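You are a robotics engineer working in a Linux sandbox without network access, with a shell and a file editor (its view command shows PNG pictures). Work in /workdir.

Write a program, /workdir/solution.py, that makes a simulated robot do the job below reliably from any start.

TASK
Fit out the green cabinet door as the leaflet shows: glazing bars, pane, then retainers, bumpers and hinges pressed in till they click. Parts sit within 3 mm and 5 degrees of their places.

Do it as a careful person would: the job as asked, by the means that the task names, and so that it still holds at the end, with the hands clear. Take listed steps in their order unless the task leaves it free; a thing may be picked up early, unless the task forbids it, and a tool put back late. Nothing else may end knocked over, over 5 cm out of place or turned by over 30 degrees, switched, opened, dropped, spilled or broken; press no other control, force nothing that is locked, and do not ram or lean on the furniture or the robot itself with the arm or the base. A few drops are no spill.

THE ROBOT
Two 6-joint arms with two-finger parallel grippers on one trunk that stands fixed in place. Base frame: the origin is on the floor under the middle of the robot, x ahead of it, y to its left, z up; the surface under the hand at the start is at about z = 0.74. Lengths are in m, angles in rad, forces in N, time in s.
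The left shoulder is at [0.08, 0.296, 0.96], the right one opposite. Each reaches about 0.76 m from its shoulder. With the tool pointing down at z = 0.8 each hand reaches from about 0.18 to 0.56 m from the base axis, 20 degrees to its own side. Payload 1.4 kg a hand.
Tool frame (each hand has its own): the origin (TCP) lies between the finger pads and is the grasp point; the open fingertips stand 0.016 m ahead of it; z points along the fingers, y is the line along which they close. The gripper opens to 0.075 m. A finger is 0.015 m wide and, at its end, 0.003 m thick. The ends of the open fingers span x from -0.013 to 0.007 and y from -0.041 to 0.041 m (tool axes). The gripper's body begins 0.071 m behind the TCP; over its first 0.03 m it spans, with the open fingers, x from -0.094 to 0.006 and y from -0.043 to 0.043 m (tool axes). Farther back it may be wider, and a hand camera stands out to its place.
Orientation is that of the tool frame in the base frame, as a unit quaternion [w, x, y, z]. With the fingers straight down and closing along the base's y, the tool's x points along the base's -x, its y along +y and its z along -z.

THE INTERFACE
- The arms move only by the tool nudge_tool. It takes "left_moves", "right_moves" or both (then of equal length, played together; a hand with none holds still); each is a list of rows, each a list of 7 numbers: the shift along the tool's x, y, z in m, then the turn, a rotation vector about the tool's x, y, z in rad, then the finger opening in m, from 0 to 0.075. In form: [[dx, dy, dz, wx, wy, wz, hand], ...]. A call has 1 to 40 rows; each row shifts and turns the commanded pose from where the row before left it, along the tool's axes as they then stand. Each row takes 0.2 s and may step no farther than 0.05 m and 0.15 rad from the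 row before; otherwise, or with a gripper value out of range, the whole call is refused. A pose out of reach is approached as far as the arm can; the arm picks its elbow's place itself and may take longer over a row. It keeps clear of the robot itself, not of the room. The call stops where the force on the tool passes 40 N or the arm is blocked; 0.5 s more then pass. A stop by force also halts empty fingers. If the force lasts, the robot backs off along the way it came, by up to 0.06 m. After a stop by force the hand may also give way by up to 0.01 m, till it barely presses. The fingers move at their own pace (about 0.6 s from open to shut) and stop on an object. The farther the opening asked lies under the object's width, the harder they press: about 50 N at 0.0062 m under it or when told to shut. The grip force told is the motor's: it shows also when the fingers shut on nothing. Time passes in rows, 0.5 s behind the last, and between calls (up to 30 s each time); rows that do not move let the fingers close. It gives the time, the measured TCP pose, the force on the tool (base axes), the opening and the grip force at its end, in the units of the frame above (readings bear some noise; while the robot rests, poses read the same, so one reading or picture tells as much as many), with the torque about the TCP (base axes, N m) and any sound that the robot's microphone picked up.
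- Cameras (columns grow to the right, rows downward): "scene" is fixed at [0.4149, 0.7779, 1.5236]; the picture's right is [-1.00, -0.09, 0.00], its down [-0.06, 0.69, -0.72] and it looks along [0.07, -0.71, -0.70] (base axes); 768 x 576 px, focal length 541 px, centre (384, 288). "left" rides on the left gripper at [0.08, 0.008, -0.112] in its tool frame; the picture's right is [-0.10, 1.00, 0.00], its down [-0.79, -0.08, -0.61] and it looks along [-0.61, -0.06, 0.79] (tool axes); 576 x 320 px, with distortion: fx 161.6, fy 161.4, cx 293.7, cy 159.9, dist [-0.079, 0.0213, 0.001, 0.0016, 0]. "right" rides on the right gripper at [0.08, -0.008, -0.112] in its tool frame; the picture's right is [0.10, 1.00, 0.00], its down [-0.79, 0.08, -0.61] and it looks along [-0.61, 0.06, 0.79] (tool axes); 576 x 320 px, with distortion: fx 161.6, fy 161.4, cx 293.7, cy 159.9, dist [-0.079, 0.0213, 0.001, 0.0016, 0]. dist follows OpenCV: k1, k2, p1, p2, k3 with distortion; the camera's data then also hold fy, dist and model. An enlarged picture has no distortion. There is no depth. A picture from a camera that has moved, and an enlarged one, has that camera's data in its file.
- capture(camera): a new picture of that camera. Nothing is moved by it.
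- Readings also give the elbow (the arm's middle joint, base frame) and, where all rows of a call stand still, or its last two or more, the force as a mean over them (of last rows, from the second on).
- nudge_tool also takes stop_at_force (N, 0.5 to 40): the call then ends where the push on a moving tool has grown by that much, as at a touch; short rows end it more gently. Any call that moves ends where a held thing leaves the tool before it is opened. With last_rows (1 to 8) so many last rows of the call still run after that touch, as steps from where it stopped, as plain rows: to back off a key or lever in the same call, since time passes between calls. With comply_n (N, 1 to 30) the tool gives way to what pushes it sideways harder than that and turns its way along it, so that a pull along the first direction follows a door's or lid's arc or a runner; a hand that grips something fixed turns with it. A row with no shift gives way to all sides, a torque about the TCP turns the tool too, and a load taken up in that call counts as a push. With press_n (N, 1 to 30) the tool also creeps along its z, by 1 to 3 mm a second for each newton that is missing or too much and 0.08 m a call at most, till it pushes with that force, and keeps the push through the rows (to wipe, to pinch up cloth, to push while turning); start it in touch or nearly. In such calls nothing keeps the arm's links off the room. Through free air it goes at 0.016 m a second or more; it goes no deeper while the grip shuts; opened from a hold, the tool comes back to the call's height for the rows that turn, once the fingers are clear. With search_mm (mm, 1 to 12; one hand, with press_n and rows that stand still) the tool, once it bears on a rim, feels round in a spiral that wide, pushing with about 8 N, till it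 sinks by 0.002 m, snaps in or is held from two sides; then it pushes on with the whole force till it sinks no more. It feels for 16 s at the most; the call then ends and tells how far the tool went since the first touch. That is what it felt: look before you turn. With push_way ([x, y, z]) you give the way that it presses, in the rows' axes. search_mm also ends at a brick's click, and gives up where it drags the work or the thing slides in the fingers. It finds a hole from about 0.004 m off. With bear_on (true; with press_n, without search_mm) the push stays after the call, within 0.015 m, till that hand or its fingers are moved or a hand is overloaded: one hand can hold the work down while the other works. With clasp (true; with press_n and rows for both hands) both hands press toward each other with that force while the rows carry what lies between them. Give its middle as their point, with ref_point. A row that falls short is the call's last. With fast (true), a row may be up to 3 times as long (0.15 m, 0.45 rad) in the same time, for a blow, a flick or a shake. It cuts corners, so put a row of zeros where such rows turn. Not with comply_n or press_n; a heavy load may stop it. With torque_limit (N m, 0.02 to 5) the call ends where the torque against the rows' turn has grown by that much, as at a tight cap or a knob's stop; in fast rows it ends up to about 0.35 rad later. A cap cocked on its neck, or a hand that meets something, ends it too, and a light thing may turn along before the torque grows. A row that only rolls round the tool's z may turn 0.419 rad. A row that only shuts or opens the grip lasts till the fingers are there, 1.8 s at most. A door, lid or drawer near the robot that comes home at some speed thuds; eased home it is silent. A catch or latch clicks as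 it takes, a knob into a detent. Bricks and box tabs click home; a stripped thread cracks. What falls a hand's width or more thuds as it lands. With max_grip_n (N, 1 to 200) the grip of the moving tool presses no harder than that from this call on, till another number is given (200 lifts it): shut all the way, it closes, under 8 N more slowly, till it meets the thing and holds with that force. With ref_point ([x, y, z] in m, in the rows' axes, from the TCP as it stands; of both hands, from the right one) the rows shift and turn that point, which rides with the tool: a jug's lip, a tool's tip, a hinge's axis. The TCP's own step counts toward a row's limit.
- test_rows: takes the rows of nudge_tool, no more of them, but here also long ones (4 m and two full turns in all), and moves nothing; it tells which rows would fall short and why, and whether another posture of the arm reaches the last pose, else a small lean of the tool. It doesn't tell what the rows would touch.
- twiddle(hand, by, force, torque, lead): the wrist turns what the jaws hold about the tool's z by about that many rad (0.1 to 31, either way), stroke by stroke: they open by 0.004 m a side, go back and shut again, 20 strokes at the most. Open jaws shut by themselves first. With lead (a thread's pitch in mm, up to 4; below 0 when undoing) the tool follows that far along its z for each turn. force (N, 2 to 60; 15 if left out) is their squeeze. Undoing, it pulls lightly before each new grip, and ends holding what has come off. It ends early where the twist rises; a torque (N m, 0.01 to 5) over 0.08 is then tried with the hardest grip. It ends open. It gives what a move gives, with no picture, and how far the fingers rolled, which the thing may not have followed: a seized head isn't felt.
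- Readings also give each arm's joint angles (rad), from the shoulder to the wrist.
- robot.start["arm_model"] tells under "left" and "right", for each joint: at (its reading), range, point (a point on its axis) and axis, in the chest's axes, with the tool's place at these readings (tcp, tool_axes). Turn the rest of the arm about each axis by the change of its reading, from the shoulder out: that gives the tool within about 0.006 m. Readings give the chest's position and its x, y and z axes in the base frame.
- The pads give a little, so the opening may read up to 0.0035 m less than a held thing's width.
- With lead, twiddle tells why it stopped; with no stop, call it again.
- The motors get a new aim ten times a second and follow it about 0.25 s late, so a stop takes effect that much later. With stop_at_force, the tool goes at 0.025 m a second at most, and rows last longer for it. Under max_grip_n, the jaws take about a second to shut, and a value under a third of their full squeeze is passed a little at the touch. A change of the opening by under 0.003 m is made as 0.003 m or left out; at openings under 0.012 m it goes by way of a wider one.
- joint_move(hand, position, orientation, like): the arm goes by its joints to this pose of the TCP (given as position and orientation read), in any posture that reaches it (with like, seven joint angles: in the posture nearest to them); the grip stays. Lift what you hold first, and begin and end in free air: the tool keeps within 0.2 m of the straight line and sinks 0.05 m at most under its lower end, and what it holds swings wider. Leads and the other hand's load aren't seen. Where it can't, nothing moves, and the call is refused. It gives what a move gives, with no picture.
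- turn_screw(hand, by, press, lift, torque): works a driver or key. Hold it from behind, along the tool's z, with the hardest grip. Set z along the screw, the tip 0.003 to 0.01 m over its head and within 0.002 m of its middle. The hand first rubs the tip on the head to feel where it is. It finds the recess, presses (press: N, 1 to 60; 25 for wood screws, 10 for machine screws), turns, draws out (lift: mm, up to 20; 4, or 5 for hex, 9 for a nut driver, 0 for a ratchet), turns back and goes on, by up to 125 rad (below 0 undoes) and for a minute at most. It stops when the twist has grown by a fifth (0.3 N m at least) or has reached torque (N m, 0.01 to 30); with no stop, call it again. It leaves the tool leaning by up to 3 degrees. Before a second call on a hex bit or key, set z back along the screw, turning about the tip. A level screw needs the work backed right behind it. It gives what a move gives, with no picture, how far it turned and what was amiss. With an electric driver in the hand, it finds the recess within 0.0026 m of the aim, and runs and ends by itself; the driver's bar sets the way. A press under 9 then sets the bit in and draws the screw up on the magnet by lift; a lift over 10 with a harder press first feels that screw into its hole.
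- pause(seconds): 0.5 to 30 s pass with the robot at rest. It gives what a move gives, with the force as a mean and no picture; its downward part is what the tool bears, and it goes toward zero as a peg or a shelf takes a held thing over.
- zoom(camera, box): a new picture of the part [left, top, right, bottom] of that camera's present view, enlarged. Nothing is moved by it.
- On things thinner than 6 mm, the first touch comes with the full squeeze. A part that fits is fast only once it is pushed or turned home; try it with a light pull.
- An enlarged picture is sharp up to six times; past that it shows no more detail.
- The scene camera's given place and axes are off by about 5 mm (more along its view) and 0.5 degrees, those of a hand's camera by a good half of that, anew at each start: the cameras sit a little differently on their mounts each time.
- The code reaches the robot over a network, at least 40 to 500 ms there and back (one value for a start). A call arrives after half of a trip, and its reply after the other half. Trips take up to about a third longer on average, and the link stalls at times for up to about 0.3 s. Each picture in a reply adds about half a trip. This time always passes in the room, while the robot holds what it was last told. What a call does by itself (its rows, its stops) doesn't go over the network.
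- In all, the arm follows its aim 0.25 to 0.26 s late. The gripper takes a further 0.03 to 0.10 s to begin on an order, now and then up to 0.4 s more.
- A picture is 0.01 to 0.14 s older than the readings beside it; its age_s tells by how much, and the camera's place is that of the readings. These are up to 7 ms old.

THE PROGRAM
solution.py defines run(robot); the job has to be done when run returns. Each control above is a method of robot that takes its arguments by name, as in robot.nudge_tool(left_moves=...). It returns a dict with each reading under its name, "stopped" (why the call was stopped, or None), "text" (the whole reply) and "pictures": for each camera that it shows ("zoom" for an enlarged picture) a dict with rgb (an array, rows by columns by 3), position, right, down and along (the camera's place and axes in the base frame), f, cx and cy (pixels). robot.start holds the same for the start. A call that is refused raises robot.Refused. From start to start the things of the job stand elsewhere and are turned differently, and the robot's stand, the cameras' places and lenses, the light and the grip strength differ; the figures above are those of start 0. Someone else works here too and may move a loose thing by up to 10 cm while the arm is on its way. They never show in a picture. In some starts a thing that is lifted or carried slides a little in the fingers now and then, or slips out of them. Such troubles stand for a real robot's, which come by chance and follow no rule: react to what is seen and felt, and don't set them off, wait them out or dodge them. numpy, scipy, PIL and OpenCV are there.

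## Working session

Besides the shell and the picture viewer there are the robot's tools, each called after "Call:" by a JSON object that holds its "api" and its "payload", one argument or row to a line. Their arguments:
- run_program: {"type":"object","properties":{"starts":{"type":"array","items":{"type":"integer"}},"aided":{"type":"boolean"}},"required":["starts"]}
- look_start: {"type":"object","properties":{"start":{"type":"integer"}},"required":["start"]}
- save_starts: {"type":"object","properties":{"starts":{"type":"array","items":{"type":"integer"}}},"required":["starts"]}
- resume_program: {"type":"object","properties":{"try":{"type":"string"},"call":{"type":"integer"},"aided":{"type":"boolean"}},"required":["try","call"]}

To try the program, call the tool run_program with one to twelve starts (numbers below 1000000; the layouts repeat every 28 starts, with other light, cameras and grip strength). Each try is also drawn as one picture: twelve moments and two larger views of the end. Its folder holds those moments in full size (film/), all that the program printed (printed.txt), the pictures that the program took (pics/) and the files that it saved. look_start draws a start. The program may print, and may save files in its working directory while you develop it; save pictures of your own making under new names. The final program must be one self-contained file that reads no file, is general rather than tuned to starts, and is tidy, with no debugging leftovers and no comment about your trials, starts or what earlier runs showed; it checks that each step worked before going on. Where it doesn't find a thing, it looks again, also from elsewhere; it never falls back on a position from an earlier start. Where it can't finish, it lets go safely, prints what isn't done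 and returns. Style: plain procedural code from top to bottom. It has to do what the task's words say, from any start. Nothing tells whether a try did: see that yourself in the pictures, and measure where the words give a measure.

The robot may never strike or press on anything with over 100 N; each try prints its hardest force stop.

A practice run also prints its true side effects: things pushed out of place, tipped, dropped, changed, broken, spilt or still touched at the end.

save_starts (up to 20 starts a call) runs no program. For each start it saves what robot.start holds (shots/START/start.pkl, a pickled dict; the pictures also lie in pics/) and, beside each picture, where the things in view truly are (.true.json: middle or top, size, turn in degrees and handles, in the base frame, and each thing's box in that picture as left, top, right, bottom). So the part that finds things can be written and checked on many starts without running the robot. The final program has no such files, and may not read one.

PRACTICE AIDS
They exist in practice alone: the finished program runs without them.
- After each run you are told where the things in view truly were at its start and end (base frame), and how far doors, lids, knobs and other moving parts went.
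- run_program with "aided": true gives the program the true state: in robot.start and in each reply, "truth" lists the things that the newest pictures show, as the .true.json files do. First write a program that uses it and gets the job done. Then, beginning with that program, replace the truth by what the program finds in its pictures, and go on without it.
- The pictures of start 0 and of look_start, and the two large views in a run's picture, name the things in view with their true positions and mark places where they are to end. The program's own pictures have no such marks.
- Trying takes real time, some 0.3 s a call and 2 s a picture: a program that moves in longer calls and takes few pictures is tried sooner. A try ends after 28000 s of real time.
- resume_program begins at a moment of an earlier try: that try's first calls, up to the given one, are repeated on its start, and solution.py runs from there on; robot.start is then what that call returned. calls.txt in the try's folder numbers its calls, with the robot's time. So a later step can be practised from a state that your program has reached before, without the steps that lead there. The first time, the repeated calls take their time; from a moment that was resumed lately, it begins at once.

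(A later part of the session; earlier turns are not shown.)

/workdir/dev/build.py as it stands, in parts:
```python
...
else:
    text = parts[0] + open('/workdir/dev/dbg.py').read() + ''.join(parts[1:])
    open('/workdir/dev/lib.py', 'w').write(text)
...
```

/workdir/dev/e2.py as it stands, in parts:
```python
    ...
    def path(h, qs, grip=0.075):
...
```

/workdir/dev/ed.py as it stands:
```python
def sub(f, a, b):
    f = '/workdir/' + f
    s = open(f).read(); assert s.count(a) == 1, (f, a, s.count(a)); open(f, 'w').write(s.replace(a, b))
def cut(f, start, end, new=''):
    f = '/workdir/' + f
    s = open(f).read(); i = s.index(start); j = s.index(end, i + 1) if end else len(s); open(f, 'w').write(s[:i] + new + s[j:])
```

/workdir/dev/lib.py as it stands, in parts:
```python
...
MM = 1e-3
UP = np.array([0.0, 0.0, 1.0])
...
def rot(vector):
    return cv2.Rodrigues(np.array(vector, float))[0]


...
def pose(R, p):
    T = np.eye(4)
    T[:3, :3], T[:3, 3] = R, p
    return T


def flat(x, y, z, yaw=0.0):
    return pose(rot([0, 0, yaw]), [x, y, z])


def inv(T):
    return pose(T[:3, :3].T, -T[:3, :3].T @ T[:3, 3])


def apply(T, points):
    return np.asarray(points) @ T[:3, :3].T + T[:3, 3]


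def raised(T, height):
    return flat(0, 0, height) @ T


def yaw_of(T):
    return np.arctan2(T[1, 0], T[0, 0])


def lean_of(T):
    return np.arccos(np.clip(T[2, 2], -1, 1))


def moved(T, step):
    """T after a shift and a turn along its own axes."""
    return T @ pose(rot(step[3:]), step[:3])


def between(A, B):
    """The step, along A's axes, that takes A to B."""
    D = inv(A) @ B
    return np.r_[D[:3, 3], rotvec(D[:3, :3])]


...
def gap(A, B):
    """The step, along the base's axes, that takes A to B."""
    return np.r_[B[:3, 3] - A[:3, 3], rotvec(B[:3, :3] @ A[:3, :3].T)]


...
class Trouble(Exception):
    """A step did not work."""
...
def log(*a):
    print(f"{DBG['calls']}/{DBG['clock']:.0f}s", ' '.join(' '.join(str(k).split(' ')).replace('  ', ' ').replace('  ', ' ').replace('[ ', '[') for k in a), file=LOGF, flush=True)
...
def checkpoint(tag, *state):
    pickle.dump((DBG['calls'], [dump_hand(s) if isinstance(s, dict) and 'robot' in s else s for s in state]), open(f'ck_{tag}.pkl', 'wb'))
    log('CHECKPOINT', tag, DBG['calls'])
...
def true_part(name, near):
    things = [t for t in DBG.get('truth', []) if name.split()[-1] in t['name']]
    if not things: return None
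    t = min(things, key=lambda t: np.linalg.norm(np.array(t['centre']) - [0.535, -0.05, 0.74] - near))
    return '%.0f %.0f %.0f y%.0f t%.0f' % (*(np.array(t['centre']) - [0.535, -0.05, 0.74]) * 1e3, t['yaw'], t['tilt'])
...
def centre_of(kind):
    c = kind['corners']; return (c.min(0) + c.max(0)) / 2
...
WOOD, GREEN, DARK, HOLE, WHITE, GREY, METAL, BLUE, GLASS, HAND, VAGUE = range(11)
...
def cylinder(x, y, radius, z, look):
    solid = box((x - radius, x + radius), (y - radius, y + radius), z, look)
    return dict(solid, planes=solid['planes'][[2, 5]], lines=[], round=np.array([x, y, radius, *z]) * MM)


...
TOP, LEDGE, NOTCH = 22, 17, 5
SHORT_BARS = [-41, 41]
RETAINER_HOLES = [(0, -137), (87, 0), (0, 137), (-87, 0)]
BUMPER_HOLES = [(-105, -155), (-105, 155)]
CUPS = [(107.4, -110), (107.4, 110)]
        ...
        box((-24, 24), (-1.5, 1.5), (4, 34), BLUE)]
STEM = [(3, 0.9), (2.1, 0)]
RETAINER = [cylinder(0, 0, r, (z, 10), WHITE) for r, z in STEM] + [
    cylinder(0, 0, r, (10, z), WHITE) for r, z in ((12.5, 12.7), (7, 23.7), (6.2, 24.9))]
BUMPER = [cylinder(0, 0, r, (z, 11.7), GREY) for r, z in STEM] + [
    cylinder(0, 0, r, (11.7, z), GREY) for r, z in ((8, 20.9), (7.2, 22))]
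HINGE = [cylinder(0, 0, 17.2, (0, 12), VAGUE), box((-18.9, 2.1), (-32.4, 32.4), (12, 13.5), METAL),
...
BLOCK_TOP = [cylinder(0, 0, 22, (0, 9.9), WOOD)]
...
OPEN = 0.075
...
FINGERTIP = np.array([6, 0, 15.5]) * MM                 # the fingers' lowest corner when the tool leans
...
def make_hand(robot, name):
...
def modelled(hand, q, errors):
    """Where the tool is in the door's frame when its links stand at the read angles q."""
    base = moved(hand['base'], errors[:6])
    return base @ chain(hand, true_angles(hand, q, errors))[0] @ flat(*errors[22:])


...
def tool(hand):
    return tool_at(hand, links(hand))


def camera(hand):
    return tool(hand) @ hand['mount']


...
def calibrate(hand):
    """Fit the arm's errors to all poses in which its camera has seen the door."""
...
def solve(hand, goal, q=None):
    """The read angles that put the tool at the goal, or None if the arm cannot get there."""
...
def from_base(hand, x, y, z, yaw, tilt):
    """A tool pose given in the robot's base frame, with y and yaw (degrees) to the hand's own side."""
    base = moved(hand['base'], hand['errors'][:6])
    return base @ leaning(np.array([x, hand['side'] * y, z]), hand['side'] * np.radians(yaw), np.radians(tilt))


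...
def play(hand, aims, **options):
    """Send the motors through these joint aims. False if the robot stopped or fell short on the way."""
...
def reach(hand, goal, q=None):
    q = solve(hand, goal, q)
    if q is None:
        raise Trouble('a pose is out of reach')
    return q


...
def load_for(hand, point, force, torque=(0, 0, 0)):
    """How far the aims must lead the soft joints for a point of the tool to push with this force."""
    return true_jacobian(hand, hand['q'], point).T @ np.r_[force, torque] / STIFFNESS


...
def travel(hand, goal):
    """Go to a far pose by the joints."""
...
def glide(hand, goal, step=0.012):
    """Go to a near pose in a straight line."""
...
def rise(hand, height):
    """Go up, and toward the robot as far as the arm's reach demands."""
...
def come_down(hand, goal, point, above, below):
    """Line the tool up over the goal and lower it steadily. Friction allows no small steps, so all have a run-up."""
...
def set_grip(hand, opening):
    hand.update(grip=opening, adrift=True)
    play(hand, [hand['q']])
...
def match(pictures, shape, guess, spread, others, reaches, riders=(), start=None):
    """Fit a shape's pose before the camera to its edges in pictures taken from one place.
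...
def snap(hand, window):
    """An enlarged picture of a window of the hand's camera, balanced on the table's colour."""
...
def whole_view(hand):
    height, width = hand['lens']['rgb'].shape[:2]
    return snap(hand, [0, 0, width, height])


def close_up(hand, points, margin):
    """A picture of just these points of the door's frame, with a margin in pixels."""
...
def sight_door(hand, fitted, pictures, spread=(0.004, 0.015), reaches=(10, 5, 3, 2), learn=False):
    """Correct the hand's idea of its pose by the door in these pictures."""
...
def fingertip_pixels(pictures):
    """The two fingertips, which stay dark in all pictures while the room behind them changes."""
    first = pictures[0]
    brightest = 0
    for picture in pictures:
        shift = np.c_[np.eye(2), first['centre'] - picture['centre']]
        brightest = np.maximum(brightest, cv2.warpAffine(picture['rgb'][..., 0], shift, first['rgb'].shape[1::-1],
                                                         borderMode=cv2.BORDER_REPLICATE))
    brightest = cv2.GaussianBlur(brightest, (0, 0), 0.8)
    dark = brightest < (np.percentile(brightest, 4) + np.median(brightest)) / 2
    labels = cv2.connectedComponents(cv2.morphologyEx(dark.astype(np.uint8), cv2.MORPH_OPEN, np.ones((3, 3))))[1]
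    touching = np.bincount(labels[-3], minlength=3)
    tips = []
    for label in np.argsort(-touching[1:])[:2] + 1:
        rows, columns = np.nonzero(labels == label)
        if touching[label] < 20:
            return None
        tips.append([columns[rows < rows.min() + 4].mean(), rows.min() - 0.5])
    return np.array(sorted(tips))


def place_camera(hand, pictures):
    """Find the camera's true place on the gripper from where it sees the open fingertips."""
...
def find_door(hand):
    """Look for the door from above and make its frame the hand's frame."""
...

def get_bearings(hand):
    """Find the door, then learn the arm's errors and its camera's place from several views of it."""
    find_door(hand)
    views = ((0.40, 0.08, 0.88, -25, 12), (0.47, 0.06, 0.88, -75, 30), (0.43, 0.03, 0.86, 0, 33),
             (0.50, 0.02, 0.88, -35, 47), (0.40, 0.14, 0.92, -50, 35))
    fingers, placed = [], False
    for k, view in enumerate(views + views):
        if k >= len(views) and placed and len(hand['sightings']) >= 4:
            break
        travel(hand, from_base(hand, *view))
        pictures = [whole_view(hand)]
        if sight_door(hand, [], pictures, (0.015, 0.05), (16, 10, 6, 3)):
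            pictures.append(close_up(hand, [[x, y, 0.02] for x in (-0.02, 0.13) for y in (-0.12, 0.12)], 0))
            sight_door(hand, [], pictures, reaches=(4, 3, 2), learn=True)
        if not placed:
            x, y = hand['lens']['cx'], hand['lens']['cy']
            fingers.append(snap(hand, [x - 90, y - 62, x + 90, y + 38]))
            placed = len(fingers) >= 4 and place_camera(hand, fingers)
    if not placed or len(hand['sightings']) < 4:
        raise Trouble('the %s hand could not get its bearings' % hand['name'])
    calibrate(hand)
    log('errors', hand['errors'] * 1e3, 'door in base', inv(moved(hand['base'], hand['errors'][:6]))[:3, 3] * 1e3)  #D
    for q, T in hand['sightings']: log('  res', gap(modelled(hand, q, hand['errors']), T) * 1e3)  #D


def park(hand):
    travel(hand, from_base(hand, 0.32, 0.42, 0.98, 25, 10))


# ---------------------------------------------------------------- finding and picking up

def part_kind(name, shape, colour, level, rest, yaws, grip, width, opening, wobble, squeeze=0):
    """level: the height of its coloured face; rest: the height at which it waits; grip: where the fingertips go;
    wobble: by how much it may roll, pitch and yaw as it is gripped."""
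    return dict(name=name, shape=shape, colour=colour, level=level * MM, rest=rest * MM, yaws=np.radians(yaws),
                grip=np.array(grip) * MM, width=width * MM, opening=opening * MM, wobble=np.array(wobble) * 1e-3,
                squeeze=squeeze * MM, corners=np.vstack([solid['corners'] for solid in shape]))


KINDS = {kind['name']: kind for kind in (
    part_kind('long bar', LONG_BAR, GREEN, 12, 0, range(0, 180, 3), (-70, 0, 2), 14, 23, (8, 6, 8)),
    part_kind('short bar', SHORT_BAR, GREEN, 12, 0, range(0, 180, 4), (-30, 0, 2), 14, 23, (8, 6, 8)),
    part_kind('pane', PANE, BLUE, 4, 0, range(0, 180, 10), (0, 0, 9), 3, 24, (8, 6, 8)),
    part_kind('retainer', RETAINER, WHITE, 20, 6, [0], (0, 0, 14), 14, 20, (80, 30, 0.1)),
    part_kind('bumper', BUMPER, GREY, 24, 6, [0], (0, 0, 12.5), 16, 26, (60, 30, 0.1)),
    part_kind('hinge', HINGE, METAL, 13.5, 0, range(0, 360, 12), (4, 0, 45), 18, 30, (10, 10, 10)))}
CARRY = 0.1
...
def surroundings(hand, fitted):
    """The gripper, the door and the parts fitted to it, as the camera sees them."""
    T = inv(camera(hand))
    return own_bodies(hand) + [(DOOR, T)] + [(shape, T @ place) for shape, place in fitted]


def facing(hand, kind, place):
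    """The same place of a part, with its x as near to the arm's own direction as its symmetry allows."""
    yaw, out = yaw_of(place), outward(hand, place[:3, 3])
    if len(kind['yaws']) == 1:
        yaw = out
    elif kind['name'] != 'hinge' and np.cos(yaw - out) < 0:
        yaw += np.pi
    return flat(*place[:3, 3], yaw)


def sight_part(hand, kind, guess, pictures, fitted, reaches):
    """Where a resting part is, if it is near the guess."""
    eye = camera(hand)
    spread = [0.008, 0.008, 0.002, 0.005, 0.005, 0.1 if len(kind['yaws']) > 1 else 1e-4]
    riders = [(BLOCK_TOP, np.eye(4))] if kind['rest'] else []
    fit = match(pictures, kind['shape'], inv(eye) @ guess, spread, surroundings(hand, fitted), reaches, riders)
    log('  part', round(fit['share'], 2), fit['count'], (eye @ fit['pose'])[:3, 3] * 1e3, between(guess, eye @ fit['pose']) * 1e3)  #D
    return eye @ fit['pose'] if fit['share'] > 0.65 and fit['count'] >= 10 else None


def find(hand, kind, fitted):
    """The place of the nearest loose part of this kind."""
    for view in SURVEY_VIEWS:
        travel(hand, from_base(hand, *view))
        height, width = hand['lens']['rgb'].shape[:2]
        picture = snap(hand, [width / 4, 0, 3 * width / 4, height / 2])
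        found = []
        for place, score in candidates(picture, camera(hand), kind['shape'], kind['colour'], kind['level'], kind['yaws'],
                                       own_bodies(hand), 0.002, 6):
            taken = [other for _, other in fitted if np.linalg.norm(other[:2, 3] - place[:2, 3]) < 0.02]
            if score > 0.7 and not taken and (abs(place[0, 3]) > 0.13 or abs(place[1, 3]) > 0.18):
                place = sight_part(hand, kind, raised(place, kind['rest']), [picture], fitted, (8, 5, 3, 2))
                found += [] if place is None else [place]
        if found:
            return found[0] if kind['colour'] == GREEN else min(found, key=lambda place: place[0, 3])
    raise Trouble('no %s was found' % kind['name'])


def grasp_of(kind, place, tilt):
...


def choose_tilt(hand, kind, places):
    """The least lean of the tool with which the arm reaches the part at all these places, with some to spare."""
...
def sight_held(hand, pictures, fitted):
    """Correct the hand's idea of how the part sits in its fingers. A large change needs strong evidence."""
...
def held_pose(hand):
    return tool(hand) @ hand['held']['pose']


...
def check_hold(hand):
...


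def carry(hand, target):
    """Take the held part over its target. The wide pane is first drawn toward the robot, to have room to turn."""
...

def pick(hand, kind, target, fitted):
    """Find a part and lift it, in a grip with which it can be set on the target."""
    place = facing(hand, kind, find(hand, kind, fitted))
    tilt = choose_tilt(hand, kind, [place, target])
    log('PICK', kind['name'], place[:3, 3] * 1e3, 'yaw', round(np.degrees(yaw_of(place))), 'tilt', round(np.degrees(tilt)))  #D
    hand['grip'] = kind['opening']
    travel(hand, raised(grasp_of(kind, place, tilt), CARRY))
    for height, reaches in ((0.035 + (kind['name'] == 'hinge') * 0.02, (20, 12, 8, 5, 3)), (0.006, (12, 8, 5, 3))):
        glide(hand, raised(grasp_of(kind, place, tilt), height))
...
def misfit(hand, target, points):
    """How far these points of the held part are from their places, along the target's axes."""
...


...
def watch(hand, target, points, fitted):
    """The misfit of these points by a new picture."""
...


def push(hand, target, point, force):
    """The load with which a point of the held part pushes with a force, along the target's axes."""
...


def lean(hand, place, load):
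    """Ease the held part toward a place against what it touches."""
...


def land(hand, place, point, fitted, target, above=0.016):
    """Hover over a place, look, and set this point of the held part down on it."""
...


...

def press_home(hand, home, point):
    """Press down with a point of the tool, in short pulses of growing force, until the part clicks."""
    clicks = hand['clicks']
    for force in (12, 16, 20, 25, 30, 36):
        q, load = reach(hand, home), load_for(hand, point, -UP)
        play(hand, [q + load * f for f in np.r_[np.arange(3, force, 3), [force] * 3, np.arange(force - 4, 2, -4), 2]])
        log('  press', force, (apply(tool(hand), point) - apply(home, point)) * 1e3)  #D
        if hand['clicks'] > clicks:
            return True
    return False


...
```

View /tmp/m.png

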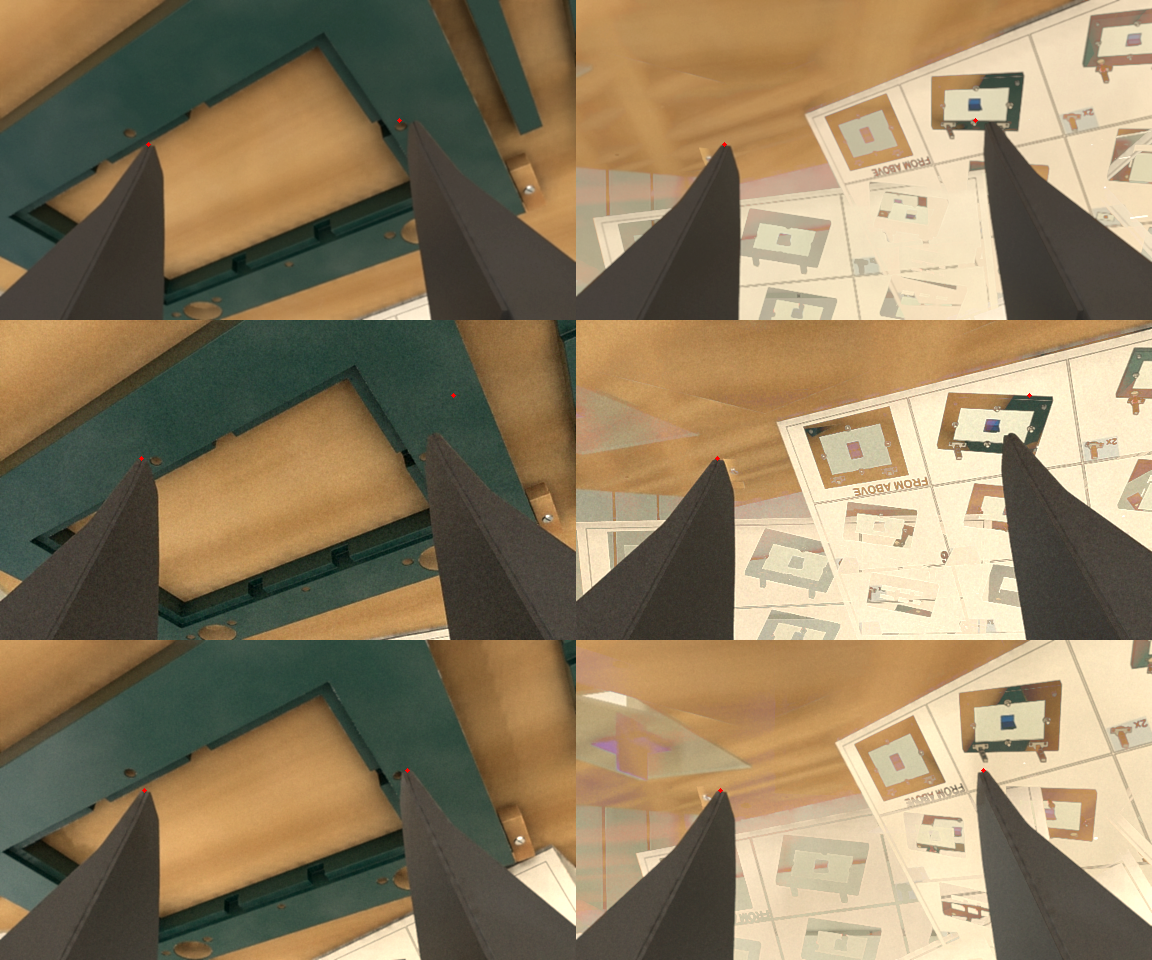

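```bash
cd /workdir; cat > /tmp/p.py <<'E'
import sys; sys.path.insert(0,'/workdir/dev')
from ed import *
sub('src/b_shapes.py','''BUMPER = [cylinder(0, 0, r, (z, 11.7), GREY) for r, z in STEM] + [
    cylinder(0, 0, r, (11.7, z), GREY) for r, z in ((8, 20.9), (7.2, 22))]''','''BUMPER = [cylinder(0, 0, r, (z, 10.5), GREY) for r, z in ((3, 2), (2.4, 0.6))] + [
    cylinder(0, 0, r, (10.5, z), GREY) for r, z in ((8, 21), (6, 22))]''')
sub('src/b_shapes.py',"STEM = [(3, 0.9), (2.1, 0)]\nRETAINER = [cylinder(0, 0, r, (z, 10), WHITE) for r, z in STEM] + [","RETAINER = [cylinder(0, 0, r, (z, 10), WHITE) for r, z in ((3, 0.9), (2.1, 0))] + [")
sub('src/e_look.py','''        if touching[label] < 20:
            return None
''','''        if touching[label] < 20 or np.ptp(columns[rows < rows.min() + 12]) > 22:
            return None
''')
cut('src/e_look.py','def get_bearings','def park','''def get_bearings(hand):
    """Find the door, then learn the arm's errors and its camera's place from several views of it."""
    def fingertips():
        x, y = hand['lens']['cx'], hand['lens']['cy']
        return snap(hand, [x - 90, y - 62, x + 90, y + 38])

    hand['grip'], fingers = OPEN, []
    for view in ((0.32, 0.42, 0.98, 10, 0), (0.34, 0.33, 0.94, 0, 0), (0.30, 0.22, 0.92, 0, 0)):
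        travel(hand, from_base(hand, *view))
        fingers.append(fingertips())
    find_door(hand)
    views = ((0.40, 0.08, 0.88, -25, 12), (0.47, 0.06, 0.88, -75, 30), (0.43, 0.03, 0.86, 0, 33),
             (0.50, 0.02, 0.88, -35, 47), (0.40, 0.14, 0.92, -50, 35))
    placed = False
    for k, view in enumerate(views + views):
        if k >= len(views) and placed and len(hand['sightings']) >= 4:
            break
        travel(hand, from_base(hand, *view))
        pictures = [whole_view(hand)]
        if sight_door(hand, [], pictures, (0.015, 0.05), (16, 10, 6, 3)):
            pictures.append(close_up(hand, [[x, y, 0.02] for x in (-0.02, 0.13) for y in (-0.12, 0.12)], 0))
            sight_door(hand, [], pictures, reaches=(4, 3, 2), learn=True)
        if not placed:
            fingers.append(fingertips())
            placed = place_camera(hand, fingers)
    if not placed or len(hand['sightings']) < 4:
        raise Trouble('the %s hand could not get its bearings' % hand['name'])
    calibrate(hand)
    log('errors', hand['errors'] * 1e3, 'door in base', inv(moved(hand['base'], hand['errors'][:6]))[:3, 3] * 1e3)  #D
    for q, T in hand['sightings']: log('  res', gap(modelled(hand, q, hand['errors']), T) * 1e3)  #D


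''')
cut('src/e_look.py','def park',None,'''def park(hand):
    goal = from_base(hand, 0.32, 0.42, 0.98, 25, 10)
    if np.linalg.norm(gap(tool(hand), goal)[:3]) > 0.03:
        travel(hand, goal)


''')
sub('src/f_pick.py',"(0, 0, 12.5), 16, 26, (60, 30, 0.1))","(0, 0, 13.5), 16, 24, (60, 30, 0.1))")
sub('src/f_pick.py',"opening, wobble, squeeze=0):","opening, wobble):")
sub('src/f_pick.py',"                squeeze=squeeze * MM, corners","                corners")
sub('src/f_pick.py',"    riders = [(BLOCK_TOP, np.eye(4))] if kind['rest'] else []\n","    riders = [(BLOCK_TOP, np.eye(4))] if kind['rest'] and not over_door(guess) else []\n")
sub('src/f_pick.py',"def facing(","""def over_door(place):
    return abs(place[0, 3]) < 0.13 and abs(place[1, 3]) < 0.18


def facing(""")
sub('src/f_pick.py',"            taken = [other for _, other in fitted if np.linalg.norm(other[:2, 3] - place[:2, 3]) < 0.02]\n            if score > 0.7 and not taken and (abs(place[0, 3]) > 0.13 or abs(place[1, 3]) > 0.18):","            if score > 0.7 and not over_door(place):")
cut('src/f_pick.py','def pick(',None,'''def take_hold(hand, kind, place, tilt, fitted):
    """Close in on a resting part, looking twice on the way, and grip it."""
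    log('PICK', hand['name'], kind['name'], place[:3, 3] * 1e3, 'yaw', round(np.degrees(yaw_of(place))), 'tilt', round(np.degrees(tilt)))  #D
    hand['grip'] = kind['opening']
    travel(hand, raised(grasp_of(kind, place, tilt), CARRY))
    for height, reaches in ((0.035 + (kind['name'] == 'hinge') * 0.02, (20, 12, 8, 5, 3)), (0.006, (12, 8, 5, 3))):
        glide(hand, raised(grasp_of(kind, place, tilt), height))
        if over_door(place):
            sight_door(hand, fitted, [whole_view(hand)])
        place = sight_part(hand, kind, place, [close_up(hand, apply(place, kind['corners']), 12)], fitted, reaches)
        if place is None:
            raise Trouble('the %s is no longer where it was' % kind['name'])
        place = flat(*place[:3, 3], yaw_of(place))
    grasp = grasp_of(kind, place, tilt)
    come_down(hand, grasp, FINGERTIP, 0.006, 0)
    log('  grasp miss', between(place, tool(hand) @ inv(grasp) @ place) * 1e3)  #D
    local = inv(tool(hand)) @ place
    set_grip(hand, 0.0)
    log('  width', hand['width'], hand['reply'][hand['name'] + '_grip_force'], local[:3, 3] * 1e3)  #D
    pitch = np.arctan2(local[0, 2], local[2, 2])
    local = pose(rot([0, pitch, 0]), local[:3, 3] * [1, 0, 1])
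    hand['held'] = dict(kind=kind, pose=local, grasped=local)
    check_hold(hand)
    return grasp


def pick(hand, kind, place, target, fitted):
    """Lift a part from its place, in a grip with which it can be set on the target."""
    place = facing(hand, kind, place)
    grasp = take_hold(hand, kind, place, choose_tilt(hand, kind, [place, target]), fitted)
    glide(hand, raised(grasp, 0.03))
    glide(hand, raised(grasp, CARRY), 0.02)
    check_hold(hand)
    sight_held(hand, [close_up(hand, apply(held_pose(hand), kind['corners']), 12)], fitted)
    log('  up', apply(held_pose(hand), centre_of(kind)) * 1e3, round(np.degrees(lean_of(held_pose(hand)))), 'truth', true_part(kind['name'], held_pose(hand)[:3, 3]))  #D


''')
cut('src/g_fit.py','def press_home',None,'''def press_home(hand, target, fitted):
    """Press the held part down in pulses of growing force until it clicks. A small circling push keeps it from jamming."""
    off = watch(hand, target, np.zeros(3), fitted)
    clicks, point = hand['clicks'], apply(hand['held']['pose'], hand['held']['kind']['grip'][2] * UP)
    q = reach(hand, raised(tool(hand), -off[2]))
    most = 0.36 / np.abs(load_for(hand, point, -UP)).max()
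    for force in np.unique(np.minimum((10, 14, 18, 22, 27, 33), most)):
        ramp = [-f * UP for f in np.linspace(2, force, int(force / 3))]
        circle = [np.array([2.5 * np.cos(a), 2.5 * np.sin(a), -force]) for a in np.linspace(0, 2 * np.pi, 7)]
        play(hand, [q + load_for(hand, point, f) for f in ramp + circle + ramp[::-1]])
        log('  press', round(force), round(most), misfit(hand, target, np.zeros(3)) * 1e3, hand['width'], true_part(hand['held']['kind']['name'], target[:3, 3]))  #D
        if hand['clicks'] > clicks:
            return True
        check_hold(hand)
    return False


def let_go(hand):
    """Take the load off, open the fingers and rise clear."""
    opening = hand['held']['kind']['opening'] if hand['held'] else max(hand['grip'], 0.03)
    play(hand, [hand['q']])
    hand['held'] = None
    set_grip(hand, opening)
    rise(hand, 0.035)


def inspect(hand, kind, target, fitted):
    """Whether the part shows in its place."""
    pictures = [whole_view(hand), close_up(hand, apply(target, kind['corners']), 12)]
    sight_door(hand, fitted, pictures[:1])
    spread = [0.001, 0.001, 0.0005, 0.003, 0.003, 0.01 if len(kind['yaws']) > 1 else 1e-4]
    fit = match(pictures[1:], kind['shape'], inv(camera(hand)) @ target, spread, surroundings(hand, fitted), (5, 3, 2))
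    log('INSPECT', kind['name'], round(fit['share'], 2), fit['count'], between(target, camera(hand) @ fit['pose']) * 1e3, true_part(kind['name'], target[:3, 3]))  #D
    return True


''')
E
python3 /tmp/p.py; cat > src/h_run.py <<'E'
# ---------------------------------------------------------------- the job

STAGE = flat(-0.105, 0.07, TOP * MM)  # a spot on the door's near rail that both hands reach


def take_turn(hands, name):
    """One hand works at a time, while the other waits at its side."""
    park(hands['right' if name == 'left' else 'left'])
    return hands[name]


def hand_over(hands, kind, fitted):
    """Let the left hand set a part down where the right hand can reach it."""
    hand = take_turn(hands, 'left')
    pick(hand, kind, find(hand, kind, fitted), STAGE, fitted)
    carry(hand, STAGE)
    land(hand, STAGE, np.zeros(3), fitted, STAGE, 0.012)
    lean(hand, STAGE, push(hand, STAGE, np.zeros(3), -UP))
    place = flat(*held_pose(hand)[:2, 3], STAGE[2, 3], yaw_of(held_pose(hand)))
    let_go(hand)
    rise(hand, CARRY - 0.035)
    log('STAGED', place[:3, 3] * 1e3, true_part(kind['name'], place[:3, 3]))  #D
    return place


def press_again(hands, kind, target, fitted):
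    """Grip a part that is in its hole anew, with the hand that stands more upright over it, and press it home."""
    hand = take_turn(hands, 'left' if target[1, 3] > 0.05 else 'right')
    target = facing(hand, kind, target)
    take_hold(hand, kind, target, choose_tilt(hand, kind, [target]), fitted)
    clicked = press_home(hand, target, fitted)
    let_go(hand)
    rise(hand, CARRY - 0.035)
    return clicked


def fit_part(hands, name, kind, target, fitted):
    """Fetch a part and put it in its place."""
    seat = {GREEN: seat_bar, BLUE: seat_pane}.get(kind['colour'], seat_peg)
    for _ in range(4):
        try:
            staged = hand_over(hands, kind, fitted) if name == 'right' and kind['name'] == 'hinge' else None
            hand = take_turn(hands, name)
            target = facing(hand, kind, target)
            pick(hand, kind, find(hand, kind, fitted) if staged is None else staged, target, fitted)
            carry(hand, target)
            checkpoint('carried%d' % len(fitted), hands['left'], hands['right'], target, fitted)  #D
            for _ in range(5):
                if seat(hand, target, fitted):
                    break
                log('AGAIN')  #D
            else:
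                raise Trouble('the %s would not go in' % kind['name'])
            home = seat is not seat_peg or press_home(hand, target, fitted)
            let_go(hand)
            inspect(hand, kind, target, fitted)
            rise(hand, CARRY - 0.035)
            for _ in range(2):
                home = home or press_again(hands, kind, target, fitted)
            log('DONE' if home else 'DONE UNCLICKED', kind['name'], true_part(kind['name'], target[:3, 3]))  #D
            fitted.append((kind['shape'], target))
            checkpoint('done%d' % len(fitted), hands['left'], hands['right'], fitted)  #D
            return
        except Trouble as trouble:
            log('TROUBLE', trouble)  #D
            for hand in hands.values():
                if hand['held']:
                    raise
                if tool(hand)[2, 3] < CARRY:
                    let_go(hand)
                    rise(hand, CARRY)
    raise Trouble('the %s could not be fitted' % kind['name'])


STEPS = ([('left', 'long bar', flat(0, 0, NOTCH * MM, -np.pi / 2))]
         + [('left', 'short bar', flat(0, y * MM, NOTCH * MM)) for y in SHORT_BARS]
         + [('right', 'pane', flat(0, 0, LEDGE * MM, np.pi / 2))]
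         + [('left', 'retainer', flat(x * MM, y * MM, 0.012)) for x, y in RETAINER_HOLES]
         + [('left', 'bumper', flat(x * MM, y * MM, 0.0115)) for x, y in BUMPER_HOLES]
         + [(name, 'hinge', flat(x * MM, y * MM, 0.010)) for name, (x, y) in zip(('right', 'left'), CUPS)])


def run(robot):
    hands = {name: make_hand(robot, name) for name in ('left', 'right')}
    fitted = []
    try:
        for name in ('right', 'left'):
            get_bearings(take_turn(hands, name))
        for name, part, target in STEPS:
            fit_part(hands, name, KINDS[part], target, fitted)
        for hand in hands.values():
            park(hand)
        log('FINISHED')  #D
    except (Trouble, robot.Refused) as trouble:
        log('CRASH', __import__('traceback').format_exc()[-400:])  #D
        print('Stopped: %s. Not done: %s.' % (trouble, ', '.join(part for _, part, _ in STEPS[len(fitted):])))
E
cat > dev/e15.py <<'E'
STEPS = STEPS[4:]
E
python3 dev/build.py dev dev/e15.py; python3 - <<'E'
import sys; sys.path.insert(0,'/workdir/dev')
from lib import *
class R: pass
r=R(); r.start=pickle.load(open('/workdir/shots/0/start.pkl','rb'))
for n in ('left','right'):
    h=make_hand(r,n)
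    for v in ((0.32, 0.42, 0.98, 10, 0), (0.34, 0.33, 0.94, 0, 0), (0.30, 0.22, 0.92, 0, 0)):
        q=solve(h,from_base(h,*v)); print(n,None if q is None else np.degrees(q))
E
```

```text
1285 lines
left [-22.6  13.9  85.4  80.7  90.  -12.6]
left [-5.2 13.2 95.4 71.4 90.  -5.2]
left [ 15.4   7.2 107.1  65.7  90.   15.4]
right [-22.6  13.9  85.4  80.7  90.  -12.6]
right [-5.2 13.2 95.4 71.4 90.  -5.2]
right [ 15.4   7.2 107.1  65.7  90.   15.4]
```

Call:
{"api": "run_program", "payload": {
  "starts": [0,3,14,5],
  "aided": true
}}

```text
start 0: the program ran to its end; ended at 758 s after 449 calls; force stops 0; side effects: none; picture: runs/020_start0/film.png
truly, at the start (base frame, m): long glazing bar middle [0.542, 0.179, 0.746], turned -3.0 degrees; short glazing bar middle [0.529, 0.218, 0.746], turned -91.0 degrees; short glazing bar middle [0.45, 0.289, 0.746], turned -86.0 degrees; clear pane middle [0.542, -0.391, 0.757], turned -24.0 degrees; glass retainer middle [0.396, 0.443, 0.758], turned -108.0 degrees; glass retainer middle [0.445, 0.426, 0.758], turned -108.0 degrees; glass retainer middle [0.495, 0.41, 0.758], turned -108.0 degrees; glass retainer middle [0.381, 0.397, 0.758], turned -108.0 degrees; stem bumper middle [0.43, 0.381, 0.757], turned -108.0 degrees; stem bumper middle [0.48, 0.365, 0.757], turned -108.0 degrees; cup hinge middle [0.655, 0.258, 0.78], turned -116.0 degrees; cup hinge middle [0.592, 0.398, 0.78], turned -95.0 degrees; fittings block middle [0.438, 0.404, 0.748], turned -108.0 degrees; green door frame middle [0.535, -0.05, 0.751], turned -90.0 degrees
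truly, at the end (base frame, m): long glazing bar middle [0.542, 0.179, 0.746], turned -3.0 degrees; short glazing bar middle [0.529, 0.218, 0.746], turned -91.0 degrees; short glazing bar middle [0.45, 0.289, 0.746], turned -86.0 degrees; clear pane middle [0.542, -0.391, 0.757], turned -24.0 degrees; glass retainer middle [0.622, -0.049, 0.765], turned -165.0 degrees; glass retainer middle [0.534, 0.087, 0.765], turned -148.0 degrees; glass retainer middle [0.448, -0.05, 0.765], turned -165.0 degrees; glass retainer middle [0.535, -0.187, 0.765], turned -168.0 degrees; stem bumper middle [0.43, -0.205, 0.763], turned -173.0 degrees; stem bumper middle [0.429, 0.105, 0.763], turned -146.0 degrees; cup hinge middle [0.642, 0.061, 0.79], turned -89.0 degrees; cup hinge middle [0.642, -0.159, 0.79], turned -89.0 degrees; fittings block middle [0.434, 0.406, 0.748], turned -109.0 degrees

start 3: the program ran to its end; ended at 177 s after 93 calls; force stops 0; side effects: none; picture: runs/020_start3/film.png
truly, at the start (base frame, m): long glazing bar middle [0.521, 0.196, 0.746], turned -2.0 degrees; short glazing bar middle [0.516, 0.152, 0.746], turned -90.0 degrees; short glazing bar middle [0.457, 0.291, 0.746], turned -85.0 degrees; clear pane middle [0.436, -0.38, 0.757], turned -5.0 degrees; glass retainer middle [0.39, 0.399, 0.758], turned -92.0 degrees; glass retainer middle [0.442, 0.398, 0.758], turned -92.0 degrees; glass retainer middle [0.494, 0.396, 0.758], turned -92.0 degrees; glass retainer middle [0.388, 0.352, 0.758], turned -92.0 degrees; stem bumper middle [0.44, 0.35, 0.757], turned -92.0 degrees; stem bumper middle [0.492, 0.348, 0.757], turned -92.0 degrees; cup hinge middle [0.711, 0.226, 0.78], turned -79.0 degrees; cup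 hinge middle [0.61, 0.361, 0.78], turned -91.0 degrees; green door frame middle [0.535, -0.05, 0.751], turned -90.0 degrees; fittings block middle [0.441, 0.374, 0.748], turned -92.0 degrees
truly, at the end (base frame, m): long glazing bar middle [0.521, 0.196, 0.746], turned -2.0 degrees; short glazing bar middle [0.516, 0.152, 0.746], turned -90.0 degrees; short glazing bar middle [0.457, 0.291, 0.746], turned -85.0 degrees; clear pane middle [0.436, -0.38, 0.757], turned -5.0 degrees; glass retainer middle [0.39, 0.399, 0.758], turned -92.0 degrees; glass retainer middle [0.442, 0.398, 0.758], turned -92.0 degrees; glass retainer middle [0.494, 0.396, 0.758], turned -92.0 degrees; glass retainer middle [0.388, 0.352, 0.758], turned -92.0 degrees; stem bumper middle [0.44, 0.35, 0.757], turned -92.0 degrees; stem bumper middle [0.492, 0.348, 0.757], turned -92.0 degrees; cup hinge middle [0.711, 0.226, 0.78], turned -79.0 degrees; cup hinge middle [0.61, 0.361, 0.78], turned -91.0 degrees; fittings block middle [0.441, 0.374, 0.748], turned -92.0 degrees
Stopped: the retainer could not be fitted. Not done: retainer, retainer, retainer, retainer, bumper, bumper, hinge, hinge.

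start 14: the program ran to its end; ended at 556 s after 304 calls; force stops 0; side effects: none; picture: runs/020_start14/film.png
truly, at the start (base frame, m): long glazing bar middle [0.471, 0.196, 0.746], turned 2.0 degrees; short glazing bar middle [0.554, 0.238, 0.746], turned -93.0 degrees; short glazing bar middle [0.476, 0.288, 0.746], turned -96.0 degrees; clear pane middle [0.645, -0.394, 0.757], turned -29.0 degrees; glass retainer middle [0.458, 0.429, 0.758], turned -106.0 degrees; glass retainer middle [0.508, 0.415, 0.758], turned -106.0 degrees; glass retainer middle [0.558, 0.401, 0.758], turned -106.0 degrees; glass retainer middle [0.445, 0.383, 0.758], turned -106.0 degrees; stem bumper middle [0.495, 0.369, 0.757], turned -106.0 degrees; stem bumper middle [0.545, 0.355, 0.757], turned -106.0 degrees; cup hinge middle [0.691, 0.283, 0.78], turned -93.0 degrees; cup hinge middle [0.647, 0.398, 0.78], turned -71.0 degrees; fittings block middle [0.501, 0.392, 0.748], turned -106.0 degrees; green door frame middle [0.535, -0.05, 0.751], turned -90.0 degrees
truly, at the end (base frame, m): long glazing bar middle [0.471, 0.196, 0.746], turned 2.0 degrees; short glazing bar middle [0.554, 0.238, 0.746], turned -93.0 degrees; short glazing bar middle [0.476, 0.288, 0.746], turned -96.0 degrees; clear pane middle [0.645, -0.394, 0.757], turned -29.0 degrees; glass retainer middle [0.622, -0.051, 0.765], turned 118.0 degrees; glass retainer middle [0.596, -0.054, 0.75], turned 177.0 degrees; glass retainer middle [0.535, 0.086, 0.765], turned -142.0 degrees; glass retainer middle [0.534, -0.188, 0.765], turned -165.0 degrees; stem bumper middle [0.492, 0.368, 0.757], turned -105.0 degrees; stem bumper middle [0.542, 0.354, 0.757], turned -105.0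 degrees; cup hinge middle [0.691, 0.283, 0.78], turned -93.0 degrees; cup hinge middle [0.647, 0.398, 0.78], turned -71.0 degrees; fittings block middle [0.498, 0.391, 0.748], turned -105.0 degrees
Stopped: the retainer could not be fitted. Not done: retainer, bumper, bumper, hinge, hinge.

start 5: the program ran to its end; ended at 185 s after 98 calls; force stops 0; side effects: none; picture: runs/020_start5/film.png
truly, at the start (base frame, m): long glazing bar middle [0.462, 0.194, 0.746], turned -3.0 degrees; short glazing bar middle [0.443, 0.243, 0.746], turned -97.0 degrees; short glazing bar middle [0.49, 0.284, 0.746], turned -91.0 degrees; clear pane middle [0.577, -0.405, 0.757], turned -28.0 degrees; glass retainer middle [0.422, 0.384, 0.758], turned -65.0 degrees; glass retainer middle [0.47, 0.406, 0.758], turned -65.0 degrees; glass retainer middle [0.517, 0.428, 0.758], turned -65.0 degrees; glass retainer middle [0.443, 0.341, 0.758], turned -65.0 degrees; stem bumper middle [0.49, 0.363, 0.757], turned -65.0 degrees; stem bumper middle [0.537, 0.385, 0.757], turned -65.0 degrees; cup hinge middle [0.614, 0.26, 0.78], turned -97.0 degrees; cup hinge middle [0.608, 0.401, 0.78], turned -83.0 degrees; green door frame middle [0.535, -0.05, 0.751], turned -90.0 degrees; fittings block middle [0.48, 0.385, 0.748], turned -65.0 degrees
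truly, at the end (base frame, m): long glazing bar middle [0.462, 0.194, 0.746], turned -3.0 degrees; short glazing bar middle [0.443, 0.243, 0.746], turned -97.0 degrees; short glazing bar middle [0.49, 0.284, 0.746], turned -91.0 degrees; clear pane middle [0.577, -0.405, 0.757], turned -28.0 degrees; glass retainer middle [0.422, 0.384, 0.758], turned -65.0 degrees; glass retainer middle [0.47, 0.406, 0.758], turned -65.0 degrees; glass retainer middle [0.517, 0.428, 0.758], turned -65.0 degrees; glass retainer middle [0.443, 0.341, 0.758], turned -65.0 degrees; stem bumper middle [0.49, 0.363, 0.757], turned -65.0 degrees; stem bumper middle [0.537, 0.385, 0.757], turned -65.0 degrees; cup hinge middle [0.614, 0.26, 0.78], turned -97.0 degrees; cup hinge middle [0.608, 0.401, 0.78], turned -83.0 degrees; fittings block middle [0.48, 0.385, 0.748], turned -65.0 degrees
Stopped: the retainer could not be fitted. Not done: retainer, retainer, retainer, retainer, bumper, bumper, hinge, hinge.
```

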